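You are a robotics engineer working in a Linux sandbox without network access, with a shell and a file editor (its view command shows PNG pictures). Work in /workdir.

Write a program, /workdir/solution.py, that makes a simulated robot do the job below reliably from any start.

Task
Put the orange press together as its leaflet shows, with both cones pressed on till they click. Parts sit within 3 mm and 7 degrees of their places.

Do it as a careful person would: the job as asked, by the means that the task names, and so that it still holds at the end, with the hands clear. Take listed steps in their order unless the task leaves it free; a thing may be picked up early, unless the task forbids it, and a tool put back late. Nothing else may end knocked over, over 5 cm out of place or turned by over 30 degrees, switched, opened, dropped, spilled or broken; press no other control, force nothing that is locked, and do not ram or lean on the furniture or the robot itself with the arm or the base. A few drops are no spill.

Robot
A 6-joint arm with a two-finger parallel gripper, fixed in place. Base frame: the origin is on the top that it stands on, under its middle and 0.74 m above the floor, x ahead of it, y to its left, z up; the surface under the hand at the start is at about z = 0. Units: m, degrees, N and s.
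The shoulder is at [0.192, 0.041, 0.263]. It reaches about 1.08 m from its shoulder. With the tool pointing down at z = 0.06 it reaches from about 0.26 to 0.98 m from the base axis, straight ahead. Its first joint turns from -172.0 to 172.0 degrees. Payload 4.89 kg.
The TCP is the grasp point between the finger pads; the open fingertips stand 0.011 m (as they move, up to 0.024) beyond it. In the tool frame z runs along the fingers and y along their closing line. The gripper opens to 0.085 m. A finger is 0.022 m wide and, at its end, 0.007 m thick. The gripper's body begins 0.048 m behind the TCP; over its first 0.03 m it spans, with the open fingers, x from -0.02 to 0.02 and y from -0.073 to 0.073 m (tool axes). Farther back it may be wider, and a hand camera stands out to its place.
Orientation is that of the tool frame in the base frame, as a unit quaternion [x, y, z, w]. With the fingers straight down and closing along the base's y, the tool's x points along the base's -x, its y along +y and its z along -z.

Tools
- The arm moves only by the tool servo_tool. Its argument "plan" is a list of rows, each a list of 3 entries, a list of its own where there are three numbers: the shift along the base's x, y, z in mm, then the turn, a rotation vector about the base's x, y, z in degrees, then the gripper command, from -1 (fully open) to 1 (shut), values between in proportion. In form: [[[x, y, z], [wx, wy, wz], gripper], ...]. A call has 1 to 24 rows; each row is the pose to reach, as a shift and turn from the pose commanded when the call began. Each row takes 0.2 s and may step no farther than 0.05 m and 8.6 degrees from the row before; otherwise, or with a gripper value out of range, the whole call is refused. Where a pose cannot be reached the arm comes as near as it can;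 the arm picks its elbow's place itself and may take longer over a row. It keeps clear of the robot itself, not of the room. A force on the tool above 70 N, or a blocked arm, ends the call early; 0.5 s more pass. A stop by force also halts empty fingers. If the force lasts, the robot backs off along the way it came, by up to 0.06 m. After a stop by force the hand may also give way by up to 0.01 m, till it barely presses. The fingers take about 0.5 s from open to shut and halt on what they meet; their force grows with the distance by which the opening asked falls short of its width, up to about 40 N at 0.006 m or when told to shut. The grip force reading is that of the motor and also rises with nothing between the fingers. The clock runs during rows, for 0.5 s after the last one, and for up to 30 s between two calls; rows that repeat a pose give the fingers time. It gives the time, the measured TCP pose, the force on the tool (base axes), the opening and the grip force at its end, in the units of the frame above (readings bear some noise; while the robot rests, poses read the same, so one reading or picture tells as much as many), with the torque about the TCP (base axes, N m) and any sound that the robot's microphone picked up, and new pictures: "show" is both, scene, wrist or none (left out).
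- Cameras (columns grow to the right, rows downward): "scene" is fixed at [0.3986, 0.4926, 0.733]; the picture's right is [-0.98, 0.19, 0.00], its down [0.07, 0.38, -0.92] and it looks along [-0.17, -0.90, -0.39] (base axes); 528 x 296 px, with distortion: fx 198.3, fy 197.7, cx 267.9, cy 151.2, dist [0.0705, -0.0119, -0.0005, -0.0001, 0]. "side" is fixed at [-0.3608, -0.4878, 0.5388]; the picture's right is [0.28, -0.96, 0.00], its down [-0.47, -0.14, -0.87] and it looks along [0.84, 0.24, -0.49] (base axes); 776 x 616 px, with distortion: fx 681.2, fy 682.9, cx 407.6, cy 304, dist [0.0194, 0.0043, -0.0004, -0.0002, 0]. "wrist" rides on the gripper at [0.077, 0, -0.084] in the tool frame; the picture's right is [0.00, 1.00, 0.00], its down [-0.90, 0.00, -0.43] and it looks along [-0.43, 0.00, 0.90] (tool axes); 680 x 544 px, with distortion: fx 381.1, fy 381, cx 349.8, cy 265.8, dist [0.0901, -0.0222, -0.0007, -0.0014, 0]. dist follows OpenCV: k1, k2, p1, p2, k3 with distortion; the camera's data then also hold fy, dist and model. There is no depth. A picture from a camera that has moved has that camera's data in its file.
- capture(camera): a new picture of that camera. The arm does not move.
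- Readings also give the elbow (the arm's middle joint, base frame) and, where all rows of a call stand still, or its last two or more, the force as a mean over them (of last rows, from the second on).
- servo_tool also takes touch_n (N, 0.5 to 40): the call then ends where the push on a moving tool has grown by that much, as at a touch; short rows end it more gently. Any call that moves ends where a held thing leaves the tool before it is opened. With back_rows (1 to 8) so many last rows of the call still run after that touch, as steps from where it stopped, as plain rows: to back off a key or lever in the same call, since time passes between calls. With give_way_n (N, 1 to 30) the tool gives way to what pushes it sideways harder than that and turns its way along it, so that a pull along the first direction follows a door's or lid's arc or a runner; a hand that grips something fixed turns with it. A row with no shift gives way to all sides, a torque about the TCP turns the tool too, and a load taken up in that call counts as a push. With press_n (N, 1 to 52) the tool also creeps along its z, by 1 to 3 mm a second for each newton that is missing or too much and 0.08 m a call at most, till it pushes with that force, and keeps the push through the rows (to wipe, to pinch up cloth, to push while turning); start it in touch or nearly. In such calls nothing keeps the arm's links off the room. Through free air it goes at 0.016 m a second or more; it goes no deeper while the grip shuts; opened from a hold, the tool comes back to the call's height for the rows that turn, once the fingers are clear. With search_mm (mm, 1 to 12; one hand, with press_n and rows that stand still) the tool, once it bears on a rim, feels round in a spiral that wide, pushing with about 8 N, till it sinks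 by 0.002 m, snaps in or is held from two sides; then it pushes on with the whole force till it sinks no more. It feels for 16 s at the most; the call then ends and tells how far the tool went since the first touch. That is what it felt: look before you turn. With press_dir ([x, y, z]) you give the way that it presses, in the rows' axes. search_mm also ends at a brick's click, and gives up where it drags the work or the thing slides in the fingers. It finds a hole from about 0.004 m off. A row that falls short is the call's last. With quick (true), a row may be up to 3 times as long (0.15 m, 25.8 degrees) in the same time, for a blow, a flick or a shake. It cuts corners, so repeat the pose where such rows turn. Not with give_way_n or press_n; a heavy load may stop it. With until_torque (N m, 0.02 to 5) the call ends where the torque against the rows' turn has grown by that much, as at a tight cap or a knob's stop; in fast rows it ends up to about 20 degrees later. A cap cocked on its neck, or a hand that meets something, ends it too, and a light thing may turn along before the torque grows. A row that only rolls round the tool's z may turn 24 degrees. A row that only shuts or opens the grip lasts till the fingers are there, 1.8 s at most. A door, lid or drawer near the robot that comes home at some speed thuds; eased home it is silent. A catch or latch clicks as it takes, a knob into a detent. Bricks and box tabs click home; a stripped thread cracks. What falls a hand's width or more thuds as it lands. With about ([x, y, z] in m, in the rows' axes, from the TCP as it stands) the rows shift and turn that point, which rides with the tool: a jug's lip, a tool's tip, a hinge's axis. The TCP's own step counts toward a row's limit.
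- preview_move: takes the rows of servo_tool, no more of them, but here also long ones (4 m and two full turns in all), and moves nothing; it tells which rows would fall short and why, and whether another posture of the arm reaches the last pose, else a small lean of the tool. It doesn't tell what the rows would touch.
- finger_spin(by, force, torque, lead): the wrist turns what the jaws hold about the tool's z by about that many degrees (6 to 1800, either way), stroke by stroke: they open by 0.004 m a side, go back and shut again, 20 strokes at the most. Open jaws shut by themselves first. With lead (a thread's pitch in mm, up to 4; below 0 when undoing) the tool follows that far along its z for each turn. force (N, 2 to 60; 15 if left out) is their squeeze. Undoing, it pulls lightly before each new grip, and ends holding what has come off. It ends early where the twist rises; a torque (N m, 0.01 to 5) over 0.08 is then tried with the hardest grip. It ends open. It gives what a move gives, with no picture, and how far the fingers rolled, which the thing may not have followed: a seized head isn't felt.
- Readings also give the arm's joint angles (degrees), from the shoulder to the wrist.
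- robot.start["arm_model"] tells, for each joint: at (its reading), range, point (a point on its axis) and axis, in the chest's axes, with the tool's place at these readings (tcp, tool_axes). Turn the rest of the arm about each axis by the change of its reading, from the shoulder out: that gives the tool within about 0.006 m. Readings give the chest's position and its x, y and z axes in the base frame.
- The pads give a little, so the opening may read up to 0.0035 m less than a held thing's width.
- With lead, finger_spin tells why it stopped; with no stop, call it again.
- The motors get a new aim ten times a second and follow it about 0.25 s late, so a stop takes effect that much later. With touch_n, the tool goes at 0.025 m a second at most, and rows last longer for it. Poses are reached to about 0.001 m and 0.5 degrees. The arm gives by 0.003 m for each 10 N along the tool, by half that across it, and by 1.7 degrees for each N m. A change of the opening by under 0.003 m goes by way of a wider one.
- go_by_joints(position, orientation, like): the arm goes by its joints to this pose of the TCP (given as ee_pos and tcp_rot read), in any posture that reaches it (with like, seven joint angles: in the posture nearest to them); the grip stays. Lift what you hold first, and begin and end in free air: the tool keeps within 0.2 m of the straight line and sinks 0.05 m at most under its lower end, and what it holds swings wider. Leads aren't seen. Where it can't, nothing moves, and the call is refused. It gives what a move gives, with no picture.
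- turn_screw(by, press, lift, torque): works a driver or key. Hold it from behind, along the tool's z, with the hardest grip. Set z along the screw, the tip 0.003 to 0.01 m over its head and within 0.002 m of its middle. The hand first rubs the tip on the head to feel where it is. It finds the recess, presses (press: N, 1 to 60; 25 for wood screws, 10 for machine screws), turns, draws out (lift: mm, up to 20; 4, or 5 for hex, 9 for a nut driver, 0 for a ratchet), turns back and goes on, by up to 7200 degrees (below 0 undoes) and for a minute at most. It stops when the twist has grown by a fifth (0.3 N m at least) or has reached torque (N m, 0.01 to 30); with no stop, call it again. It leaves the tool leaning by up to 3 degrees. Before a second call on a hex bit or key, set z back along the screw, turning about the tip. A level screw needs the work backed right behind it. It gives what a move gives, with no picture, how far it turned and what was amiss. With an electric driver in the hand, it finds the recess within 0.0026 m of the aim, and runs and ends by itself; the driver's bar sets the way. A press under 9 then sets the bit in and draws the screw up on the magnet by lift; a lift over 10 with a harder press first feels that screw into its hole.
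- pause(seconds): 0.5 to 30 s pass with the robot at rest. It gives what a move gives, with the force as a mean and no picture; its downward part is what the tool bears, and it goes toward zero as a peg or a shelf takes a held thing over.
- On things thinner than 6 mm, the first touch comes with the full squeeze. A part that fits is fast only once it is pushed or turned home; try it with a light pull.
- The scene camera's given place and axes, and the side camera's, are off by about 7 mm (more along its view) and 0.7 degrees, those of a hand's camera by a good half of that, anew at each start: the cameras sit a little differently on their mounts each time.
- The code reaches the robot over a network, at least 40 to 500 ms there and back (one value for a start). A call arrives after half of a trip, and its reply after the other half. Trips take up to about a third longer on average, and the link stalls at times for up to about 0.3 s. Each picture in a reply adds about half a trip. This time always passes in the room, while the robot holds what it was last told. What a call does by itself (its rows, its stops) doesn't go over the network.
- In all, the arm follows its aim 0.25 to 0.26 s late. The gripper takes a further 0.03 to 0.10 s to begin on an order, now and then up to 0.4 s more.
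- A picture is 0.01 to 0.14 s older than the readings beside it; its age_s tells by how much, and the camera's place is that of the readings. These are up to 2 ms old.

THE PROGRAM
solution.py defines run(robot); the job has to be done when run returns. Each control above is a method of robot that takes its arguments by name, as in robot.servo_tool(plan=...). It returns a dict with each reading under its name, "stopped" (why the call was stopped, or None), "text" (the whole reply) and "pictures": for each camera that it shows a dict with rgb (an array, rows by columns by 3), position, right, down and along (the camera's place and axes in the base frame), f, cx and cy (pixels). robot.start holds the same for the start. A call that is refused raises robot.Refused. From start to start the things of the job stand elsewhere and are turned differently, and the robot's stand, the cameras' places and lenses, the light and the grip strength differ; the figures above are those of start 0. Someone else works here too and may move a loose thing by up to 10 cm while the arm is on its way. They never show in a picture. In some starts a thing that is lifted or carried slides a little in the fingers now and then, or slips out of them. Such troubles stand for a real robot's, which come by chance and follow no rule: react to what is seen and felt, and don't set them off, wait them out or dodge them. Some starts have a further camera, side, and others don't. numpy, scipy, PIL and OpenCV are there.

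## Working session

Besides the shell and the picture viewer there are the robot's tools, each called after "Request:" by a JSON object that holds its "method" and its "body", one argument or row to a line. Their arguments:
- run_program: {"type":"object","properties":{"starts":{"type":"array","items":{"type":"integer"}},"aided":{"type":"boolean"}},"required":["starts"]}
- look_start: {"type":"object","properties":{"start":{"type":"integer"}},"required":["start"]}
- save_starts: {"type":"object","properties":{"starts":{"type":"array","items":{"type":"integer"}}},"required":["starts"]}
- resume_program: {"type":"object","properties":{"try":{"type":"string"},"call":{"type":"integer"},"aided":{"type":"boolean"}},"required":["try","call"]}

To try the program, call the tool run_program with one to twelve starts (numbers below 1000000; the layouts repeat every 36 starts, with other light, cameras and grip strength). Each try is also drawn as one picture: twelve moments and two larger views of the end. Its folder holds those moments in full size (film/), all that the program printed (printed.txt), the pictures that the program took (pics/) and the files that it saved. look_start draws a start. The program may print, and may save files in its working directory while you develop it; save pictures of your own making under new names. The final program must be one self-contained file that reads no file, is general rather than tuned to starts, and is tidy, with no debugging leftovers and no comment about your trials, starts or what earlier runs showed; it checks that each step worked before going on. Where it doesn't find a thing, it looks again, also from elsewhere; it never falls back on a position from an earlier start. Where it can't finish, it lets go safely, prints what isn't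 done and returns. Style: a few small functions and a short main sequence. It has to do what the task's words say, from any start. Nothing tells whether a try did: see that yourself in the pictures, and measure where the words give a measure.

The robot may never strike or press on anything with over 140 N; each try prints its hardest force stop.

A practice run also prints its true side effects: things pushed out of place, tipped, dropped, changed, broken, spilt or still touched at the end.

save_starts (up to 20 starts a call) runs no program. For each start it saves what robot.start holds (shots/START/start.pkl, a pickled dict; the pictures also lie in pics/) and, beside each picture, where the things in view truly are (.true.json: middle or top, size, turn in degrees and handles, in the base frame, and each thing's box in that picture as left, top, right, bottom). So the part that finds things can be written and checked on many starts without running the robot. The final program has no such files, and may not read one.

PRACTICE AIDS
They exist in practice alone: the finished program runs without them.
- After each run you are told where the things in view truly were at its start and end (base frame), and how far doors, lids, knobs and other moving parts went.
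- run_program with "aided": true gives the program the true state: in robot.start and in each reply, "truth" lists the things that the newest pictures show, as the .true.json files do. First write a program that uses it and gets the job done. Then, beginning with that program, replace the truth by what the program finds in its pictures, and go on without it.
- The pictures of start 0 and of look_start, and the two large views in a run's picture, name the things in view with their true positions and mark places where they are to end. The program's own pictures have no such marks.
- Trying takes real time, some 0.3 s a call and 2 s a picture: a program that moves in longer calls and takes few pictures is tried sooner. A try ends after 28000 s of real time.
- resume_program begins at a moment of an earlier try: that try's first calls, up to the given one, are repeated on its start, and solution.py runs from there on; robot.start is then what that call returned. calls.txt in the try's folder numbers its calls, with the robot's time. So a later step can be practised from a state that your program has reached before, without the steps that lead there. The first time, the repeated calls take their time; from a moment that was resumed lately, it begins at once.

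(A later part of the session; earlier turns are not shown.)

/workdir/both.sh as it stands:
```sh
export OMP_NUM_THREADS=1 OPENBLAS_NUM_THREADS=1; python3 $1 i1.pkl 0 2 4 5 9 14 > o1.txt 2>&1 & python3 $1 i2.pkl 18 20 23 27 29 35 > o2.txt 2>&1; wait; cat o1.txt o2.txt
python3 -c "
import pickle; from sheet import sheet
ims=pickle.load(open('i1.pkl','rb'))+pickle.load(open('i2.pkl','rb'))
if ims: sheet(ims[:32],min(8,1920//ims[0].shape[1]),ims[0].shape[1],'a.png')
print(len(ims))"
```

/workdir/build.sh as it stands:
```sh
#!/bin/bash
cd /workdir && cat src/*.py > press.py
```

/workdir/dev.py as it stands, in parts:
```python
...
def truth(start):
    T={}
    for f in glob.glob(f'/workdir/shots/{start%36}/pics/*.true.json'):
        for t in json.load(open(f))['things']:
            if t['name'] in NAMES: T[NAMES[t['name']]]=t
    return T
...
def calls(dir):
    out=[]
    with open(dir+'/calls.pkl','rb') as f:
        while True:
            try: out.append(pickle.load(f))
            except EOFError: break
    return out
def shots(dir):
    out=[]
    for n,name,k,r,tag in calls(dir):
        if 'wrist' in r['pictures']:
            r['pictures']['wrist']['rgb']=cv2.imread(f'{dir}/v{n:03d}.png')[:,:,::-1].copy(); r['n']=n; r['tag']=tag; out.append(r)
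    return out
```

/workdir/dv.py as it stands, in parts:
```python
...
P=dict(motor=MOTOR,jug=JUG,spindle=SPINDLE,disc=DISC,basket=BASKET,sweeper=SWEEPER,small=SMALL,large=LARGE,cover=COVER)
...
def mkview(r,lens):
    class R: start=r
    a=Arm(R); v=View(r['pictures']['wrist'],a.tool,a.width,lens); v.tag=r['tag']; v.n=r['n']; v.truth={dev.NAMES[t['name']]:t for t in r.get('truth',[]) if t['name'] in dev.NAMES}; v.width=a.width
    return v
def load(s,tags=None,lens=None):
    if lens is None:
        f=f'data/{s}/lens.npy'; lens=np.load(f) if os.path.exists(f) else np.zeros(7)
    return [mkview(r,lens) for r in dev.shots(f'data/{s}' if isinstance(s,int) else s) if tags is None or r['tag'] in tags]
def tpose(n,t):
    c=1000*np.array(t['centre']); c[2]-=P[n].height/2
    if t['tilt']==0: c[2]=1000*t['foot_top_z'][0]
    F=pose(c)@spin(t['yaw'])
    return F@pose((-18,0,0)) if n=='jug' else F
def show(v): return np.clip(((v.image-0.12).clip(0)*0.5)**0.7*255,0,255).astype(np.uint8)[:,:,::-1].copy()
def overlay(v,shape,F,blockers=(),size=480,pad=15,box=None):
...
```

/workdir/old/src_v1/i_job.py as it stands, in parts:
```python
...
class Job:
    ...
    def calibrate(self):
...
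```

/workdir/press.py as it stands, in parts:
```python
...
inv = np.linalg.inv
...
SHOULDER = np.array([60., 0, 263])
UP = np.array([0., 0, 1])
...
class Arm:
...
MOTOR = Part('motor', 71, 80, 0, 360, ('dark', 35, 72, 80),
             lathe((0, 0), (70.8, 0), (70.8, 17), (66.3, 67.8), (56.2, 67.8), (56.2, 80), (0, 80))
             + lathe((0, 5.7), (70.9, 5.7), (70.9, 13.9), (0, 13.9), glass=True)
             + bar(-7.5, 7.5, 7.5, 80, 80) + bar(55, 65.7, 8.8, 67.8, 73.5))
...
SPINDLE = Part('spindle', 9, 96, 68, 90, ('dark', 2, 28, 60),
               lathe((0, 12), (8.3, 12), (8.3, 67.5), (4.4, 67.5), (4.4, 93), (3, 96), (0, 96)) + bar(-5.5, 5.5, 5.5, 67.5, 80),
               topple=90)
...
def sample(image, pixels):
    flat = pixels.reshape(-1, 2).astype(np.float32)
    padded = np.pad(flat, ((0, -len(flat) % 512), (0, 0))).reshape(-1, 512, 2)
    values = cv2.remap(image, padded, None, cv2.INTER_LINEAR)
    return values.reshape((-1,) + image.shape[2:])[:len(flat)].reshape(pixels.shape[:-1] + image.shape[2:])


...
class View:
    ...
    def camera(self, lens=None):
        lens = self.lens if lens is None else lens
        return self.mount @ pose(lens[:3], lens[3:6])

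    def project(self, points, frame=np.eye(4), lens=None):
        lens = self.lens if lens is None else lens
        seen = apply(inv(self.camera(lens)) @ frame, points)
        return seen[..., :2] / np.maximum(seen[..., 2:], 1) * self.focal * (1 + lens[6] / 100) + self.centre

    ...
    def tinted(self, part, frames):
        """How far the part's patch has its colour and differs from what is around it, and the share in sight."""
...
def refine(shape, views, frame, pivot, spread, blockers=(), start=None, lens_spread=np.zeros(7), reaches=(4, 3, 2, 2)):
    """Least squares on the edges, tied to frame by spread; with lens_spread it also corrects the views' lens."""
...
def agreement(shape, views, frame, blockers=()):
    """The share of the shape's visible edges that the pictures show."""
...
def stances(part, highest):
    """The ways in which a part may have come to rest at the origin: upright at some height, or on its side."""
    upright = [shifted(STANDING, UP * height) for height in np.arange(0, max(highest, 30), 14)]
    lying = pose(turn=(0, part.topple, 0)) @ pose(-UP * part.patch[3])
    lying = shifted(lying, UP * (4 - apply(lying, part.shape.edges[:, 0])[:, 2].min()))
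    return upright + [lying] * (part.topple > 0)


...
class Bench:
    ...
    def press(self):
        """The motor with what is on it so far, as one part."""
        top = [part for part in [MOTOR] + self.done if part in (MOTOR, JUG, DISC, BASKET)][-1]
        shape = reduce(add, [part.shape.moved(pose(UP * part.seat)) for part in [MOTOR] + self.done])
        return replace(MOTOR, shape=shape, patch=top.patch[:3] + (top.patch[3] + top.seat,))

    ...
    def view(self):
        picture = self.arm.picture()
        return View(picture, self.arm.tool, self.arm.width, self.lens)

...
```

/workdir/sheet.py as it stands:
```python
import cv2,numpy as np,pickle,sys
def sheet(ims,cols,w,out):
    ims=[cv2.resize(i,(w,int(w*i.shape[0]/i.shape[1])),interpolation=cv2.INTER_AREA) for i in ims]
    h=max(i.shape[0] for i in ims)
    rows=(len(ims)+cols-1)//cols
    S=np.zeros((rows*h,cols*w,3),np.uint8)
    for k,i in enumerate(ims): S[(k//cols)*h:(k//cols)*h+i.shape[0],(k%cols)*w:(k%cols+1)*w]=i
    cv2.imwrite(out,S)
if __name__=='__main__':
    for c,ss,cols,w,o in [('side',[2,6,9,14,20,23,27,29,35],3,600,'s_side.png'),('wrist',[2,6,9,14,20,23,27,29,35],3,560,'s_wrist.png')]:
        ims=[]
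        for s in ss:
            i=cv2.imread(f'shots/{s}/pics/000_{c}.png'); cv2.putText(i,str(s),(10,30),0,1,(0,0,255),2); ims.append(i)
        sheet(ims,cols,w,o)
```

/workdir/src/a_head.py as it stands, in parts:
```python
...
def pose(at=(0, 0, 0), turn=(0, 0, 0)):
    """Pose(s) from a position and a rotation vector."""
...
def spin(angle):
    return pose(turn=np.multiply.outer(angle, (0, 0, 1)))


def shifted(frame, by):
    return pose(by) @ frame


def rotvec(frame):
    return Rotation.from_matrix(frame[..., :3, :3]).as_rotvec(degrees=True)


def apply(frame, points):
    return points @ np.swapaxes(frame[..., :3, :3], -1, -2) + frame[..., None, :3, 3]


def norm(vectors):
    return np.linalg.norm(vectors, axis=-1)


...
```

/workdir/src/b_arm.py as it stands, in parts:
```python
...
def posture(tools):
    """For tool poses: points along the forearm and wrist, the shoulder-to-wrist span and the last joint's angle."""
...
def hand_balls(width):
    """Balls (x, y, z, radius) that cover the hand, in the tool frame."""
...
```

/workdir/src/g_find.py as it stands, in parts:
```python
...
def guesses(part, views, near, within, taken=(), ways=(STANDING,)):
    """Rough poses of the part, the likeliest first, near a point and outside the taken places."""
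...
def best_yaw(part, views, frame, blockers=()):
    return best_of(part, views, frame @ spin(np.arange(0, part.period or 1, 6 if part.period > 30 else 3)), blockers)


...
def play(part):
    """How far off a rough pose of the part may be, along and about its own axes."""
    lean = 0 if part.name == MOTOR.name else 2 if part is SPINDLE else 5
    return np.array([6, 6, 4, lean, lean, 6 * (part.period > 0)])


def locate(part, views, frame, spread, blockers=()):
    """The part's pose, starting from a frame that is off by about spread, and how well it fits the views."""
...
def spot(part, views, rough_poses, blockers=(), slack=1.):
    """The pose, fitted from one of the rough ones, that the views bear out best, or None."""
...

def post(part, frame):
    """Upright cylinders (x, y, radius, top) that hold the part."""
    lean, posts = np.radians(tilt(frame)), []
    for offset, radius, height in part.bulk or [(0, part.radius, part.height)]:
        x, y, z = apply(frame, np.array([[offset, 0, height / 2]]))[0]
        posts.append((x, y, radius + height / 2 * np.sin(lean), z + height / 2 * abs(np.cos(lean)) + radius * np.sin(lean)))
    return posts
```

Request:
{"method": "run_program", "body": {
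  "starts": [16,22,24,25],
  "aided": true
}}

```text
start 16: the program ran to its end; ended at 762 s after 328 calls; force stops 0; side effects: none; picture: runs/018_start16/film.png
truly, at the start (base frame, m): press motor middle [0.53, -0.334, 0.04], turned 180.0 degrees; juice jug middle [0.685, -0.133, 0.041], turned -5.0 degrees; drive spindle middle [0.364, -0.244, 0.056], turned -175.0 degrees; pulp disc middle [0.934, -0.302, 0.019], turned -45.0 degrees; strainer basket middle [0.365, -0.433, 0.027], turned -180.0 degrees; pulp sweeper middle [0.716, -0.399, 0.021], turned -157.0 degrees; dust cover middle [0.185, -0.274, 0.053], turned -175.0 degrees; small cone middle [0.121, -0.467, 0.029], turned 82.0 degrees; large cone middle [0.933, -0.158, 0.031], turned 44.0 degrees; parts board middle [0.271, -0.337, 0.016], turned -175.0 degrees; parts board middle [0.787, -0.311, 0.004], turned -177.0 degrees; orange press leaflet middle [0.793, -0.552, 0.133], turned -177.0 degrees
truly, at the end (base frame, m): press motor middle [0.53, -0.334, 0.04], turned -180.0 degrees; juice jug middle [0.511, -0.334, 0.104], turned 178.0 degrees; drive spindle middle [0.53, -0.334, 0.116], turned -179.0 degrees; pulp disc middle [0.529, -0.335, 0.123], turned -61.0 degrees; strainer basket middle [0.53, -0.334, 0.136], turned -149.0 degrees; pulp sweeper middle [0.53, -0.334, 0.137], turned -179.0 degrees; dust cover middle [0.53, -0.333, 0.188], turned -148.0 degrees; small cone middle [0.53, -0.334, 0.171], turned 141.0 degrees; large cone middle [0.53, -0.334, 0.179], turned 14.0 degrees; parts board middle [0.271, -0.337, 0.016], turned -175.0 degrees

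start 22: the program ran to its end; ended at 756 s after 372 calls; force stops 0; side effects: none; picture: runs/018_start22/film.png
truly, at the start (base frame, m): press motor middle [0.53, -0.334, 0.04], turned -180.0 degrees; juice jug middle [0.761, -0.22, 0.044], turned -87.0 degrees; drive spindle middle [0.363, -0.237, 0.056], turned -176.0 degrees; pulp disc middle [0.877, -0.402, 0.019], turned -178.0 degrees; strainer basket middle [0.349, -0.389, 0.027], turned -176.0 degrees; pulp sweeper middle [0.712, -0.413, 0.021], turned -158.0 degrees; dust cover middle [0.184, -0.266, 0.053], turned -176.0 degrees; small cone middle [0.151, -0.427, 0.029], turned 11.0 degrees; large cone middle [0.927, -0.285, 0.034], turned 144.0 degrees; parts board middle [0.269, -0.329, 0.016], turned -176.0 degrees
truly, at the end (base frame, m): press motor middle [0.53, -0.334, 0.04], turned -180.0 degrees; juice jug middle [0.512, -0.333, 0.104], turned -180.0 degrees; drive spindle middle [0.53, -0.334, 0.116], turned 88.0 degrees; pulp disc middle [0.53, -0.333, 0.123], turned -180.0 degrees; strainer basket middle [0.53, -0.332, 0.136], turned -146.0 degrees; pulp sweeper middle [0.53, -0.334, 0.137], turned -179.0 degrees; dust cover middle [0.53, -0.333, 0.188], turned -146.0 degrees; small cone middle [0.53, -0.334, 0.171], turned 72.0 degrees; large cone middle [0.53, -0.334, 0.179], turned 142.0 degrees; parts board middle [0.269, -0.329, 0.016], turned -176.0 degrees

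start 24: the program ran to its end; ended at 232 s after 109 calls; force stops 0; side effects: none; picture: runs/018_start24/film.png
truly, at the start (base frame, m): press motor middle [0.53, -0.334, 0.04], turned 180.0 degrees; juice jug middle [0.739, -0.159, 0.044], turned 93.0 degrees; drive spindle middle [0.381, -0.29, 0.056], turned 178.0 degrees; pulp disc middle [0.936, -0.335, 0.019], turned 47.0 degrees; strainer basket middle [0.443, -0.55, 0.024], turned 170.0 degrees; pulp sweeper middle [0.692, -0.346, 0.021], turned -79.0 degrees; dust cover middle [0.201, -0.3, 0.053], turned 178.0 degrees; small cone middle [0.163, -0.488, 0.029], turned -64.0 degrees; large cone middle [0.908, -0.201, 0.034], turned -106.0 degrees; parts board middle [0.279, -0.372, 0.016], turned 178.0 degrees
truly, at the end (base frame, m): press motor middle [0.53, -0.334, 0.04], turned 180.0 degrees; juice jug middle [0.739, -0.159, 0.044], turned 93.0 degrees; drive spindle middle [0.381, -0.29, 0.056], turned 178.0 degrees; pulp disc middle [0.936, -0.335, 0.019], turned 47.0 degrees; strainer basket middle [0.443, -0.55, 0.024], turned 170.0 degrees; pulp sweeper middle [0.692, -0.346, 0.021], turned -79.0 degrees; dust cover middle [0.201, -0.3, 0.053], turned 178.0 degrees; small cone middle [0.163, -0.488, 0.029], turned -64.0 degrees; large cone middle [0.908, -0.201, 0.034], turned -106.0 degrees; parts board middle [0.279, -0.372, 0.016], turned 178.0 degrees

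start 25: the program ran to its end; ended at 1826 s after 957 calls; force stops 0; side effects: none; picture: runs/018_start25/film.png
truly, at the start (base frame, m): press motor middle [0.543, -0.332, 0.04], turned 180.0 degrees; juice jug middle [0.762, -0.171, 0.041], turned 46.0 degrees; drive spindle middle [0.39, -0.218, 0.056], turned -179.0 degrees; pulp disc middle [0.804, -0.391, 0.019], turned 134.0 degrees; strainer basket middle [0.367, -0.37, 0.027], turned -179.0 degrees; pulp sweeper middle [0.548, -0.168, 0.013], turned -38.0 degrees; dust cover middle [0.099, -0.325, 0.05], turned -134.0 degrees; small cone middle [0.332, -0.509, 0.021], turned 154.0 degrees; large cone middle [0.94, -0.246, 0.034], turned -171.0 degrees; parts board middle [0.291, -0.305, 0.016], turned -179.0 degrees
truly, at the end (base frame, m): press motor middle [0.543, -0.332, 0.04], turned 180.0 degrees; juice jug middle [0.525, -0.332, 0.104], turned 180.0 degrees; drive spindle middle [0.543, -0.332, 0.116], turned -180.0 degrees; pulp disc middle [0.628, -0.087, 0.011], turned -111.0 degrees; strainer basket middle [0.367, -0.37, 0.027], turned -179.0 degrees; pulp sweeper middle [0.549, -0.165, 0.013], turned -38.0 degrees; dust cover middle [0.099, -0.325, 0.05], turned -134.0 degrees; small cone middle [0.332, -0.509, 0.021], turned 154.0 degrees; large cone middle [0.94, -0.246, 0.034], turned -172.0 degrees; parts board middle [0.291, -0.305, 0.016], turned -179.0 degrees
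```

```bash
cd /workdir; cat > show.sh <<'E'
#!/bin/bash
# show.sh dir pattern-start n
sed 's/np.float64//g; s/  */ /g; s/\[ /[/g; s/ \]/]/g; s/\(\.[0-9]\)[0-9]\{5,\}/\1/g; s/; the commanded pose.*//' $1/out.txt | grep -A${3:-1000} -m1 -E "${2:-.}" | cut -c1-170
E
chmod +x show.sh; ./show.sh runs/018_start16 | grep -E "==|lowered|wrigg|pressed|check|Try"; echo; ./show.sh runs/018_start24 "== jug" 45
```

```text
== jug 78.9
 lowered [1.5 -0.3 3.7] True 26.8
 check [-0.2 0.1 0.2] 0.1 -1.3
== spindle 172.2
 lowered [0.6 -0.4 0.5] True 11.0
 check [-0.1 0.1 -0.4] 0.1 2.0
== pulp disc 247.2
 lowered [1. 0. 22.4] True 35.6
 wriggled [-2.5 -2.5 0.4] stopped in row 2: it sank and bears again, or is held from two sides
 lowered [-2.4 -2.4 0.4] True 35.6
 check [-1.4 -0.1 0.1] 0.1 -0.1
== basket 325.5
 lowered [0.2 -0.4 10.8] True 5.1
 wriggled [-2.1 -1.9 5.1] stopped in row 2: it sank and bears again, or is held from two sides
 lowered [-3.3 -3.1 3.5] True 5.8
 check [0.3 1. -0.3] 0.3 0.3
== sweeper 400.4
 lowered [0.5 0.3 0.1] True 27.7
 check [0.6 0.5 -0.7] 0.1 -0.2
== small cone 467.2
 lowered [-1.8 -0.5 13.4] True 41.6
 wriggled [-4.5 -2.7 0.1] stopped in row 2: it sank and bears again, or is held from two sides
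 lowered [-4.5 -2.7 0.1] True snap 41.6
 check [0.3 0.1 -0.1] 0.6 -0.1
== large cone 542.1
 lowered [-1.1 0.6 -0.] True snap 57.5
 check [-0. -0.2 -0.2] 0.6 0.0
== cover 614.6
 lowered [-0.2 1.1 10.6] True 25.6
 wriggled [-4.7 1.6 -0.2] stopped in row 2: it sank and bears again, or is held from two sides
 lowered [-4.7 1.6 -0.2] True 25.6
 check [3. 1.2 -0.4] 0.1 0.0
 lowered [-0.1 0.6 0.5] True 25.5
 check [-0.1 -0.5 -0.3] 0.1 -0.1
```

```bash
cd /workdir; ./show.sh runs/018_start22 FAULT 22; echo ...; ./show.sh runs/018_start22 "== small" 62 | grep -vE "refit|at grasp|press seen"
```

```text
FAULT topple
room 78.3
Trying again: the fingers are empty.
 spot spindle [379. -156. 108.] [380.9 -138.3 109.1] 23.2 0.0
 spot spindle [309. -111. 12.] [313.7 -110.4 9.9] 87.5 0.51
 spot spindle [314. -110. 10.] [314.2 -110.6 8.5] 85.9 0.28
 measured [314.2 -110.6 8.5] 85.9 -3.1 [0.31 0.22]
 grasp 270 65 0 cost 64.9
 hover 0.49
 refit [-0.1 0.1 0.4] 85.7
 at grasp [0.7 -0.3 -0.3] None
 width 11.2
 in hand [-0. -0.1 -0.2] [0.1 0.3 -0.1] 0.52
 in hand [-0.8 -0.1 1.2] [0.1 0.5 -0.1] 0.6
 press seen 0.18 0.34 [0.6 2.7]
 lowered [0.1 0.3 0.3] True 11.2
 spot spindle [531. -334. 68.] [531.1 -334.6 67.7] 0.3 0.43
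 measured [531.1 -334.6 67.7] 0.3 -1.9 [0.4 0.39]
 check [-0.4 0.4 -0.3] 0.3 -1.9
== pulp disc 289.6
 spot pulp disc [876. -402. 10.] [877.4 -402.3 8.3] 0.1 0.58
 measured [877.4 -402.3 8.3] 0.1 2.0 [0.58 0.57]
 grasp 330 0 1 cost 4.7
...
== small cone 474.6
 spot small cone [151. -427. 9.] [151.2 -427. 8.3] 0.2 0.59
 measured [151.2 -427. 8.3] 0.2 0.0 [0.54 0.59]
 grasp 285 0 1 cost 0.1
 hover 0.56
 width 41.2
FAULT topple
room 17.0
Trying again: the arm stopped on its way: stopped in row 9: the arm was blocked (hand on something outside)
 spot small cone [151. -427. 9.] [151.4 -426.7 8.3] 0.1 0.6
 measured [151.4 -426.7 8.3] 0.1 0.4 [0.54 0.61]
 grasp 255 0 1 cost 0.9
 hover 0.63
 width 41.6
 in hand [-0.4 0.3 -0.4] [-0.3 0.3 -0.] 0.51
 in hand [-0.8 0.3 1.1] [0.3 -4.5 -0.] 0.47
 lowered [0.7 -0.3 -0.] True snap 41.6
 spot small cone [532. -334. 151.] [530.8 -334. 150.8] 0.7 0.59
 measured [530.8 -334. 150.8] 0.7 60.0 [0.58 0.55]
 check [-0.1 -0.2 -0.2] 0.7 -0.0
== large cone 579.2
 spot large cone [926. -286. 10.] [927.3 -285.7 7.9] 0.8 0.69
 measured [927.3 -285.7 7.9] 0.8 -0.0 [0.69 0.61]
 grasp 345 0 1 cost 2.4
 hover 0.65
 width 57.1
FAULT topple
room -21.3
Trying again: the arm stopped on its way: stopped in row 13: the arm was blocked (forearm on something outside)
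 spot large cone [927. -285. 9.] [926.4 -286.3 8.3] 0.5 0.69
 measured [926.4 -286.3 8.3] 0.5 -0.1 [0.71 0.6]
 grasp 315 0 1 cost 3.0
 hover 0.63
 width 57.7
 in hand [-0.2 -0.1 -0.4] [0.1 1.1 0.] 0.52
 in hand [-3. -0. 8.2] [-0.5 4.2 -0.] 0.34
 lowered [0. 0.2 -0.] True snap 57.7
 spot large cone [531. -334. 154.] [530.8 -334.2 154.2] 0.1 0.51
 measured [530.8 -334.2 154.2] 0.1 0.4 [0.51 0.46]
 check [-0.1 0. 0.2] 0.1 0.3
== cover 685.9
 spot cover [185. -266. 9.] [185.1 -265.8 8.6] 0.1 0.49
 measured [185.1 -265.8 8.6] 0.1 -0.0 [0.49 0.46]
 grasp 300 -10 1 cost 6.4
 hover 0.42
 width 25.5
 in hand [-1.1 0.1 0.3] [-0.2 1. -0.1] 0.21
 in hand [-0.2 -0.3 -0.8] [0. -5. 0.1] 0.41
 lowered [-0.1 0.3 0.5] True 25.5
 spot cover [531. -334. 145.] [530.6 -333.5 143.6] 0.1 0.51
```

```bash
cd /workdir; ./show.sh runs/018_start24 . 30; echo; ./show.sh runs/018_start25 "== jug" 400 | grep -vE "refit|at grasp|press seen|in hand|width" | head -70
```

```text
 spot motor [525. -335. 4.] [535.5 -340.7 -8.3] 0.0 0.42
 spot motor [535. -341. -8.] [536.6 -332. -9.4] 0.0 0.63
lens [-5.08 4.44 -9.34 0.66 1.84 0.28 -0.12] [532.6 -333.3 0.] -176.1 [0.21 0.46 0.21 0.53]
 spot motor [530. -336. 4.] [529.9 -336.8 -3.2] 0.0 0.38
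 spot motor [520. -336. 18.] [529.7 -336.6 -3.3] 0.0 0.38
 spot motor [515. -331. 32.] [529.7 -336.6 -3.3] 0.0 0.38
 spot motor [505. -356. 4.] [529.7 -336.7 -3.3] 0.0 0.38
 spot motor [550. -331. 18.] [529.8 -336.7 -3.3] 0.0 0.38
 spot motor [520. -306. 18.] [529.8 -336.6 -3.1] 0.0 0.38
 spot motor [530. -337. -3.] [536.7 -331.8 -9.1] 0.0 0.62
lens [-3.06 4.46 -9.43 0.73 1.4 0.35 -0.1] [532. -332.9 0.] -177.0 [0.21 0.51 0.28 0.54]
 spot motor [505. -285. 32.] [509.8 -317.5 30.9] 0.0 0.22
 spot motor [510. -280. 32.] [512.3 -315.7 30.2] 0.0 0.22
 spot motor [505. -285. 18.] [511. -321.4 13.5] 0.0 0.24
Stopped: the motor was not found. Not in place: jug, spindle, pulp disc, basket, sweeper, small cone, large cone, cover
real 196 cpu 50

== jug 66.7
 spot jug [750. -188. 7.] [750.3 -188.3 6.9] 6.3 0.52
 measured [750.3 -188.3 6.9] 6.3 46.7 [0.53 0.5]
 grasp 225 0 1 cost 13.0
 hover 0.49
FAULT late
off 8
Trying again: the fingers are empty.
 spot jug [549. -327. 108.] [546.8 -328.3 76.5] 7.7 0.5
 measured [546.8 -328.3 76.5] 7.7 -178.5 [0.51 0.49]
 check [-2.9 -4.4 8.5] 7.7 1.6
 grasp 150 0 1 cost 0.0
 hover 0.52
 lowered [0.2 0. 1.] True 26.8
 spot jug [544. -333. 69.] [544. -332.4 67.8] 0.1 0.49
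 measured [544. -332.4 67.8] 0.1 179.8 [0.49 0.47]
 check [-0.1 -0.3 -0.2] 0.1 -0.0
== spindle 176.0
 spot spindle [391. -218. 9.] [390.9 -218.7 7.7] 0.1 0.51
 measured [390.9 -218.7 7.7] 0.1 1.8 [0.48 0.49]
 grasp 0 0 1 cost 2.7
 hover 0.42
 lowered [-0.2 0.1 -0.1] True 11.0
 spot spindle [544. -332. 68.] [543.9 -332.7 67.8] 0.3 0.46
 measured [543.9 -332.7 67.8] 0.3 2.1 [0.44 0.41]
 check [0. -0. -0.2] 0.3 2.2
== pulp disc 238.7
 spot pulp disc [802. -390. 10.] [804.4 -391.4 8.1] 0.0 0.56
 measured [804.4 -391.4 8.1] 0.0 13.7 [0.56 0.55]
 grasp 315 0 1 cost 2.6
 hover 0.53
FAULT late
off 22
Trying again: the fingers are empty.
 spot pulp disc [549. -312. 192.] [547.2 -322.7 190.3] 3.1 0.0
 spot pulp disc [609. -107. 32.] [626.7 -87.4 20.6] 0.5 0.33
 spot pulp disc [609. -117. 46.] [624.3 -90.3 24.3] 1.2 0.32
 spot pulp disc [589. -122. 60.] [605.2 -122.9 61.4] 11.2 0.17
 spot pulp disc [627. -87. 21.] [628.6 -86.8 17.9] 0.1 0.19
Trying again: the pulp disc was not found.
 spot pulp disc [627. -87. 21.] [628.7 -86.8 17.3] 0.1 0.15
 spot pulp disc [632. -87. 4.] [628.7 -86.4 18.] 0.2 0.52
 spot pulp disc [629. -86. 18.] [628.6 -86.8 17.7] 0.0 0.23
Trying again: the pulp disc was not found.
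 spot pulp disc [629. -86. 18.] [628.6 -86.9 17.6] 0.1 0.15
 spot pulp disc [629. -86. 4.] [628.7 -86.5 17.7] 0.2 0.52
 spot pulp disc [629. -87. 18.] [628.7 -86.8 17.4] 0.1 0.23
Trying again: the pulp disc was not found.
 spot pulp disc [629. -87. 18.] [628.6 -87. 17.8] 0.1 0.23
 spot pulp disc [629. -87. 4.] [628.5 -86.5 18.1] 0.3 0.52
 spot pulp disc [629. -86. 18.] [628.5 -86.8 17.9] 0.1 0.19
Trying again: the pulp disc was not found.
 spot pulp disc [629. -86. 18.] [628.6 -86.8 17.7] 0.1 0.19
 spot pulp disc [629. -86. 18.] [628.4 -86.3 18.3] 0.4 0.55
 spot pulp disc [628. -86. 18.] [628.5 -86.7 17.9] 0.1 0.19
Trying again: the pulp disc was not found.
 spot pulp disc [628. -86. 18.] [628.4 -86.8 18.1] 0.1 0.19
 spot pulp disc [628. -86. 18.] [628.6 -86.4 18.] 0.2 0.52
 spot pulp disc [629. -86. 18.] [628.8 -86.7 17.8] 0.1 0.19
Trying again: the pulp disc was not found.
 spot pulp disc [629. -86. 18.] [628.5 -86.7 17.9] 0.2 0.23
 spot pulp disc [629. -86. 4.] [628.4 -86.6 18.4] 0.4 0.52
 spot pulp disc [628. -87. 18.] [628.5 -86.7 17.7] 0.1 0.19
Trying again: the pulp disc was not found.
 spot pulp disc [628. -87. 18.] [628.5 -86.8 17.7] 0.1 0.15
 spot pulp disc [628. -87. 4.] [628.5 -86.6 18.1] 0.3 0.51
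 spot pulp disc [628. -87. 18.] [628.4 -86.8 17.9] 0.2 0.15
Trying again: the pulp disc was not found.
 spot pulp disc [628. -87. 18.] [628.6 -86.6 17.6] 0.1 0.19
 spot pulp disc [628. -87. 18.] [628.5 -86.5 18.2] 0.4 0.55
```

```bash
cd /workdir; python3 - <<'E'
from dv import *
C=dev.calls('runs/018_start22/log')
for n,name,k,r,tag in C:
    if r.get('stopped') and 'blocked' in r['stopped']:
        class R: start=r
        t=Arm(R).tool; print(n,tag,r['stopped'],t.round(2),r['wrist_force'],r['elbow']); print(posture(t)[0].round()); print(apply(t,hand_balls(42)[-5:,:3]).round())
E
```

```text
247 small cone stopped in row 9: the arm was blocked (hand on something outside); the commanded pose is now the measured one [[  -0.11    0.99    0.04  188.6 ]
 [   0.67    0.05    0.74 -450.4 ]
 [   0.74    0.1    -0.67   73.1 ]
 [   0.      0.      0.      1.  ]] [0.5, 0.6, -0.5] [0.059, -0.2792, 0.5806]
[[  54. -280.  583.]
 [  54. -315.  548.]
 [  53. -350.  514.]
 [  52. -385.  480.]
 [  51. -420.  446.]
 [  51. -456.  412.]
 [  50. -491.  377.]
 [  49. -526.  343.]
 [  48. -561.  309.]
 [ 116. -562.  309.]
 [ 181. -564.  309.]
 [ 180. -630.  235.]]
[[ 186. -510.  127.]
 [ 184. -547.  160.]
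 [ 182. -588.  197.]
 [ 177. -469.  194.]
 [ 190. -562.  113.]]
300 large cone stopped in row 13: the arm was blocked (forearm on something outside); the commanded pose is now the measured one [[  -0.49   -0.5     0.72  916.5 ]
 [  -0.11    0.85    0.51 -318.  ]
 [  -0.87    0.17   -0.47   77.1 ]
 [   0.      0.      0.      1.  ]] [-0.4, -0.1, -1.0] [0.3632, -0.2674, 0.3993]
[[ 358. -271.  398.]
 [ 386. -297.  368.]
 [ 414. -323.  337.]
 [ 443. -349.  307.]
 [ 471. -375.  276.]
 [ 499. -401.  246.]
 [ 528. -426.  215.]
 [ 556. -452.  185.]
 [ 584. -478.  154.]
 [ 630. -428.  154.]
 [ 674. -380.  154.]
 [ 743. -442.  191.]]
[[ 859. -359.  115.]
 [ 823. -385.  138.]
 [ 784. -413.  164.]
 [ 810. -375.   54.]
 [ 859. -370.  168.]]
```

```bash
cd /workdir; python3 - <<'E'
s=open('src/g_find.py').read()
s=s.replace('''def post(part, frame):''','''def calibrate(press, views, frame):
    """Corrects the views' lens so that they agree on the press, which stands on the table; returns its pose."""
    fits = [locate(press, [view], frame, 1.3 * play(press)) for view in views]
    weights = np.repeat([fit ** 2 for _, fit in fits], 3)
    terms = np.vstack([np.c_[np.eye(3, 2), -view.mount[:3, :3]] for view in views])
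    x, y, *shift = np.linalg.lstsq(terms * weights[:, None], np.ravel([seen[:3, 3] for seen, _ in fits]) * weights, rcond=None)[0]
    views[0].lens[:3] += shift
    frame = shifted(frame, (x, y, 0) - frame[:3, 3])
    for reaches in ((8, 6, 4, 3), (4, 3, 2, 2)):
        frame = refine(press.shape, views, best_yaw(press, views, frame), pose(frame[:3, 3]), (8, 8, 0, 0, 0, 5),
                       lens_spread=(4, 4, 10, 0.5, 0.5, 0.5, 0.3), reaches=reaches)
    return frame


def post(part, frame):''')
open('src/g_find.py','w').write(s)
E
./build.sh; cat > t7.py <<'E'
from dv import *
import sys,io,contextlib
def test(name,V,T,n):
    rng=np.random.default_rng(1); out=[]; lens=V[0].lens; ref=None
    for k in range(n):
        mounts=[v.mount for v in V]
        e=rng.normal(size=6)*(3,3,6,.3,.3,.3)*(k>0)
        for v in V: v.mount=v.mount@pose(e[:3],e[3:])
        lens[:]=0
        with contextlib.redirect_stdout(io.StringIO()):
            f=spot(MOTOR,V[-1:],guesses(MOTOR,V[-1:],T[:3,3],140))
        if f is None: out.append('none')
        else:
            f=calibrate(MOTOR,V,f); q=min(agreement(MOTOR.shape,[v],f) for v in V)
            if k==0: l0=lens.copy()
            out.append(f"{norm((f-T)[:2,3]):.1f}/{abs(rotvec(f@inv(T))[2]):.1f}/{q:.2f}")
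        for v,m in zip(V,mounts): v.mount=m
    print(name,l0,' '.join(out),flush=True)
for s in map(int,sys.argv[2:]):
    V=load(s,['motor'],np.zeros(7)); test(s,V[:4],tpose('motor',dev.truth(s)['motor']),5)
if '0' in sys.argv:
    V=load('runs/018_start24/log',lens=np.zeros(7)); test(24,V[12:16],tpose('motor',dev.truth(24)['motor']),8)
pickle.dump([],open(sys.argv[1],'wb'))
E
bash both.sh t7.py
```

```text
0 [-2.84 -1.87 -4.39  0.07 -0.21 -0.03 -0.11] 0.3/0.1/0.53 0.3/0.2/0.53 0.3/0.1/0.53 0.3/0.1/0.53 0.3/0.1/0.53
2 [-3.35 -1.55 -2.09 -0.19 -0.16  0.02 -0.08] 0.8/0.2/0.51 0.8/0.3/0.51 0.8/0.2/0.51 0.8/0.3/0.51 0.8/0.2/0.51
4 [ 2.86  3.12 -1.26  0.11  0.5   0.18 -0.15] 0.6/0.1/0.52 0.6/0.0/0.52 0.6/0.1/0.52 0.6/0.0/0.52 0.6/0.1/0.52
5 [ 0.1  -2.44  5.85  0.16  0.02  0.02 -0.12] 0.4/0.0/0.54 0.4/0.0/0.54 0.4/0.1/0.54 0.4/0.0/0.54 0.4/0.1/0.54
9 [ 2.57  0.47  6.95  0.17 -0.21  0.08 -0.07] 0.7/0.2/0.55 0.7/0.2/0.55 0.7/0.3/0.55 0.7/0.2/0.55 0.7/0.3/0.55
14 [ 0.04  1.04  1.03 -0.1   0.02 -0.1  -0.03] 0.2/0.0/0.51 0.2/0.1/0.51 0.2/0.0/0.51 0.2/0.0/0.51 0.2/0.0/0.51
24 [  3.83  -0.56 -10.98  -0.18  -0.11   0.12  -0.01] 0.4/0.2/0.00 0.4/0.1/0.00 0.4/0.3/0.00 0.4/0.2/0.00 0.4/0.3/0.00 0.4/0.1/0.00 0.4/0.2/0.00 0.4/0.3/0.00
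18 [ 2.98  3.24 -0.09  0.12 -0.17  0.06 -0.08] 0.6/0.1/0.53 0.6/0.0/0.53 0.6/0.2/0.53 0.6/0.1/0.53 0.6/0.1/0.53
20 [ 1.21 -3.89 -4.1  -0.12 -0.34 -0.03 -0.06] 0.9/0.3/0.48 0.9/0.2/0.48 0.9/0.4/0.48 0.9/0.3/0.48 0.9/0.4/0.48
23 [ 1.08  0.22  6.7   0.19  0.31 -0.12 -0.13] 0.8/0.0/0.55 0.8/0.1/0.55 0.8/0.0/0.55 0.8/0.0/0.55 0.8/0.0/0.55
27 [-2.28  1.54 -5.67 -0.24  0.34  0.21 -0.06] 0.7/0.3/0.53 0.7/0.2/0.53 0.7/0.3/0.53 0.7/0.3/0.53 0.7/0.3/0.53
29 [-3.87  1.45 -2.11  0.15 -0.15  0.09 -0.06] 0.2/0.1/0.50 0.2/0.2/0.50 0.2/0.1/0.50 0.2/0.2/0.50 0.2/0.1/0.50
35 [ 0.94  2.26  3.69 -0.08 -0.02  0.03 -0.05] 0.8/0.2/0.55 0.8/0.1/0.55 0.8/0.3/0.55 0.8/0.2/0.55 0.8/0.3/0.55
0
```

```bash
cd /workdir; cat > t8.py <<'E'
from dv import *
import io,contextlib,re
lens=np.array([float(x) for x in re.findall(r'lens \[([^]]*)\]',open('runs/018_start22/out.txt').read())[0].split()])
V=[v for v in load('runs/018_start22/log',['spindle'],lens)]
print([(v.n) for v in V]); print([v.truth.get('spindle') for v in V[5:7]])
W=V[5:7]
f=spot(SPINDLE,W,guesses(SPINDLE,W,np.array([379,-156,0]),220,[],stances(SPINDLE,20)),(),1.4)
ims=[]
for v in V[5:11]:
    print(v.n,agreement(SPINDLE.shape,[v],f),v.tinted(SPINDLE,f)); ims.append(overlay(v,SPINDLE.shape,f,size=400,pad=30))
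sheet(ims,3,400,'a.png')
for s in [0,9,20,27,29,23]:
    V=load(s,['scan']); l0=V[0].lens.copy(); out=[]
    for e in ((6,0,18),(-6,4,-18),(0,-8,12)):
        V[0].lens[:]=l0; V[0].lens[:3]+=e
        with contextlib.redirect_stdout(io.StringIO()) as o: spot(MOTOR,V,guesses(MOTOR,V,SHOULDER,1100))
        out.append('/'.join(l.split()[-1] for l in o.getvalue().splitlines()))
    print(s,out)
E
OMP_NUM_THREADS=1 python3 t8.py
```

```text
[68, 71, 74, 89, 92, 95, 98, 101, 104, 108, 118, 131, 134]
[{'name': 'drive spindle', 'centre': [0.311, -0.158, 0.012], 'size': [0.017, 0.017, 0.096], 'yaw': 94.0, 'tilt': 85, 'foot_top_z': [-0.001, 0.024]}, {'name': 'drive spindle', 'centre': [0.311, -0.158, 0.012], 'size': [0.017, 0.017, 0.096], 'yaw': 94.0, 'tilt': 85, 'foot_top_z': [-0.001, 0.024]}]
   spot spindle [ 309. -111.   12.] [ 313.7 -110.4    9.8] 87.4 0.51
95 0.501154587764231 (np.float32(0.9801173), np.float32(1.0))
98 0.473627215266336 (np.float32(0.9251561), np.float32(1.0))
101 0.45095538720178685 (np.float32(0.42555252), np.float32(1.0))
104 0.5036091745696748 (np.float32(0.49937576), np.float32(1.0))
108 0.42682341788783473 (np.float32(0.37453184), np.float32(1.0))
118 0.0 (np.float32(0.0), np.float32(0.0))
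0 ['0.4/0.28/0.25', '0.35/0.2/0.31', '0.51']
9 ['0.27/0.31/0.27', '0.41/0.27/0.29', '0.41/0.4/0.41']
20 ['0.28/0.26/0.25', '0.29/0.28/0.37', '0.37/0.38/0.38']
27 ['0.31/0.31/0.32', '0.38/0.28/0.26', '0.41/0.34/0.36']
29 ['0.42/0.32/0.3', '0.42', '0.42']
23 ['0.29/0.38/0.28', '0.29/0.35/0.24', '0.42']
```

View /workdir/a.png

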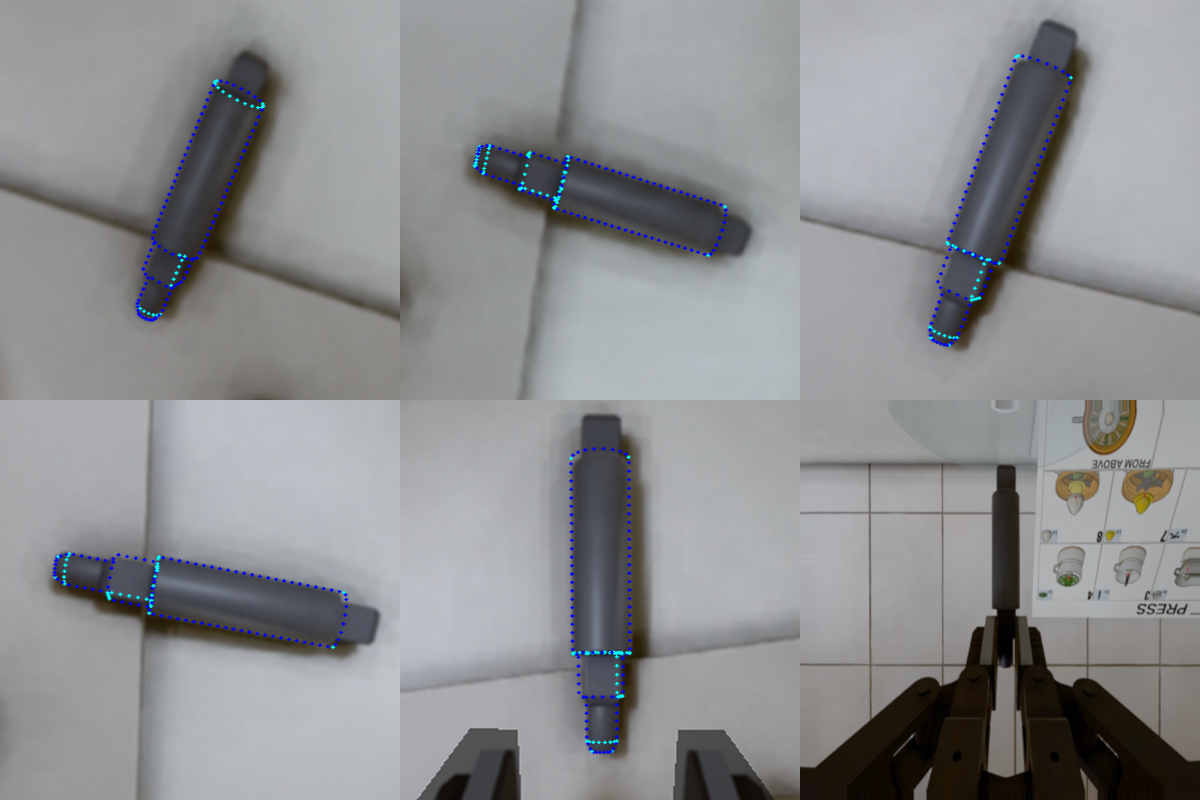

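```bash
cd /workdir; cat > t9.py <<'E'
from dv import *
import glob,re,sys,collections
R=collections.defaultdict(list)
for d in sorted(glob.glob('runs/01[4678]_*'))[int(sys.argv[1])::2]:
    m=re.findall(r'lens \[([^]]*)\]',open(d+'/out.txt').read())
    if not m or 'start24' in d: continue
    lens=np.array([float(x) for x in m[-1].split()])
    for r in dev.shots(d+'/log')[1:]:
        if r['width']<0.08: continue
        v=mkview(r,lens)
        for n,t in v.truth.items():
            if t['tilt']>12: continue
            F=tpose(n,t); p=P[n]
            if n=='motor' and r['tag'] not in ('',): continue
            if F[2,3]>40 and r['tag']!=p.name: continue
            if norm((v.camera()-F)[:3,3])>(480 if r['tag']=='' else 300): continue
            tint,sight=v.tinted(p,F)
            if sight<1: continue
            px=v.project(spin(np.arange(0,360,45))[:,:3,0]*p.patch[1]+UP*p.patch[3],F)
            red,green,blue=np.log(sample(v.image,px)).T
            R[n+('^' if F[2,3]>40 else '')].append((np.median(red-green),np.median(green-blue),np.median((red+green+blue)/3),tint))
pickle.dump(dict(R),open(f'i{sys.argv[1]}.pkl','wb'))
E
export OMP_NUM_THREADS=1; python3 t9.py 0 & python3 t9.py 1; wait; python3 - <<'E'
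import pickle,numpy as np
np.set_printoptions(suppress=True,precision=2,linewidth=200)
A,B=(pickle.load(open(f'/workdir/i{k}.pkl','rb')) for k in (0,1))
for n in sorted(A):
    x=np.array(A[n]+B.get(n,[])); print(f'{n:9}',len(x),*[f'{m} {np.percentile(x[:,i],[2,10,50,90,98])}' for i,m in enumerate(('warm','vivid','light','tint'))])
E
```

```text
basket    65 warm [0.51 0.53 0.58 0.64 0.67] vivid [1.11 1.17 1.3  1.47 1.63] light [-1.11 -1.1  -1.02 -0.92 -0.7 ] tint [1. 1. 1. 1. 1.]
basket^   22 warm [0.53 0.58 0.62 0.67 0.7 ] vivid [0.95 1.01 1.08 1.21 1.28] light [-1.23 -1.22 -1.14 -1.05 -1.03] tint [0.87 1.   1.   1.   1.  ]
cover     95 warm [0.37 0.46 0.51 0.55 0.57] vivid [0.29 0.61 1.61 1.91 1.96] light [-0.72 -0.61 -0.45  0.    0.23] tint [0. 1. 1. 1. 1.]
cover^    24 warm [0.5  0.51 0.52 0.54 0.55] vivid [1.45 1.56 1.7  1.8  1.83] light [-0.79 -0.77 -0.68 -0.6  -0.59] tint [1. 1. 1. 1. 1.]
disc      48 warm [-0.75 -0.73 -0.65 -0.6  -0.57] vivid [1.46 1.52 1.67 1.77 1.82] light [-1.03 -0.95 -0.78 -0.65 -0.57] tint [1. 1. 1. 1. 1.]
disc^     22 warm [-0.67 -0.64 -0.56 -0.49 -0.47] vivid [1.22 1.24 1.48 1.62 1.64] light [-1.04 -1.01 -0.92 -0.73 -0.68] tint [0.68 0.75 0.75 0.75 0.75]
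jug       64 warm [-0.1  -0.08 -0.01  0.02  0.02] vivid [-0.12 -0.07 -0.01  0.01  0.02] light [-0.02  0.07  0.18  0.32  0.53] tint [0.87 0.87 0.94 1.   1.  ]
jug^      26 warm [-0.09 -0.08 -0.01  0.01  0.02] vivid [-0.05 -0.03 -0.    0.01  0.03] light [-0.03  0.    0.11  0.23  0.29] tint [0.87 0.87 0.87 1.   1.  ]
large     58 warm [-0.08 -0.06 -0.03 -0.01 -0.  ] vivid [-0.12 -0.1  -0.05 -0.02 -0.01] light [0.13 0.25 0.44 0.65 0.79] tint [0.71 0.86 1.   1.   1.  ]
large^    22 warm [-0.08 -0.07 -0.05 -0.04 -0.03] vivid [-0.07 -0.06 -0.04 -0.02 -0.01] light [0.31 0.34 0.39 0.46 0.51] tint [1. 1. 1. 1. 1.]
motor     111 warm [-0.17 -0.09 -0.    0.09  0.12] vivid [-0.23 -0.13 -0.02  0.1   0.17] light [-1.32 -1.21 -0.95 -0.83 -0.73] tint [0.77 0.97 1.   1.   1.  ]
small     99 warm [0.02 0.08 0.12 0.14 0.15] vivid [1.44 1.58 1.79 1.97 2.09] light [-0.67 -0.63 -0.38 -0.24 -0.2 ] tint [1. 1. 1. 1. 1.]
small^    22 warm [0.05 0.07 0.09 0.12 0.12] vivid [1.43 1.5  1.9  2.07 2.12] light [-0.47 -0.43 -0.34 -0.2  -0.14] tint [0.93 1.   1.   1.   1.  ]
spindle   106 warm [-0.18 -0.11  0.01  0.09  0.13] vivid [-0.2  -0.08 -0.    0.17  0.23] light [-1.8  -1.59 -1.18 -0.89 -0.68] tint [0.76 0.91 1.   1.   1.  ]
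spindle^  24 warm [-0.1  -0.04  0.06  0.15  0.17] vivid [-0.1  -0.07  0.09  0.23  0.27] light [-1.99 -1.95 -1.82 -1.64 -1.49] tint [1. 1. 1. 1. 1.]
sweeper   112 warm [-0.11 -0.03  0.04  0.12  0.17] vivid [-0.17 -0.05  0.03  0.19  0.29] light [-1.65 -1.48 -1.11 -0.97 -0.85] tint [0.75 0.97 1.   1.   1.  ]
sweeper^  22 warm [-0.12  0.    0.08  0.15  0.18] vivid [-0.22 -0.12  0.1   0.29  0.3 ] light [-1.64 -1.56 -1.47 -1.4  -1.33] tint [0.75 0.76 0.87 1.   1.  ]
```

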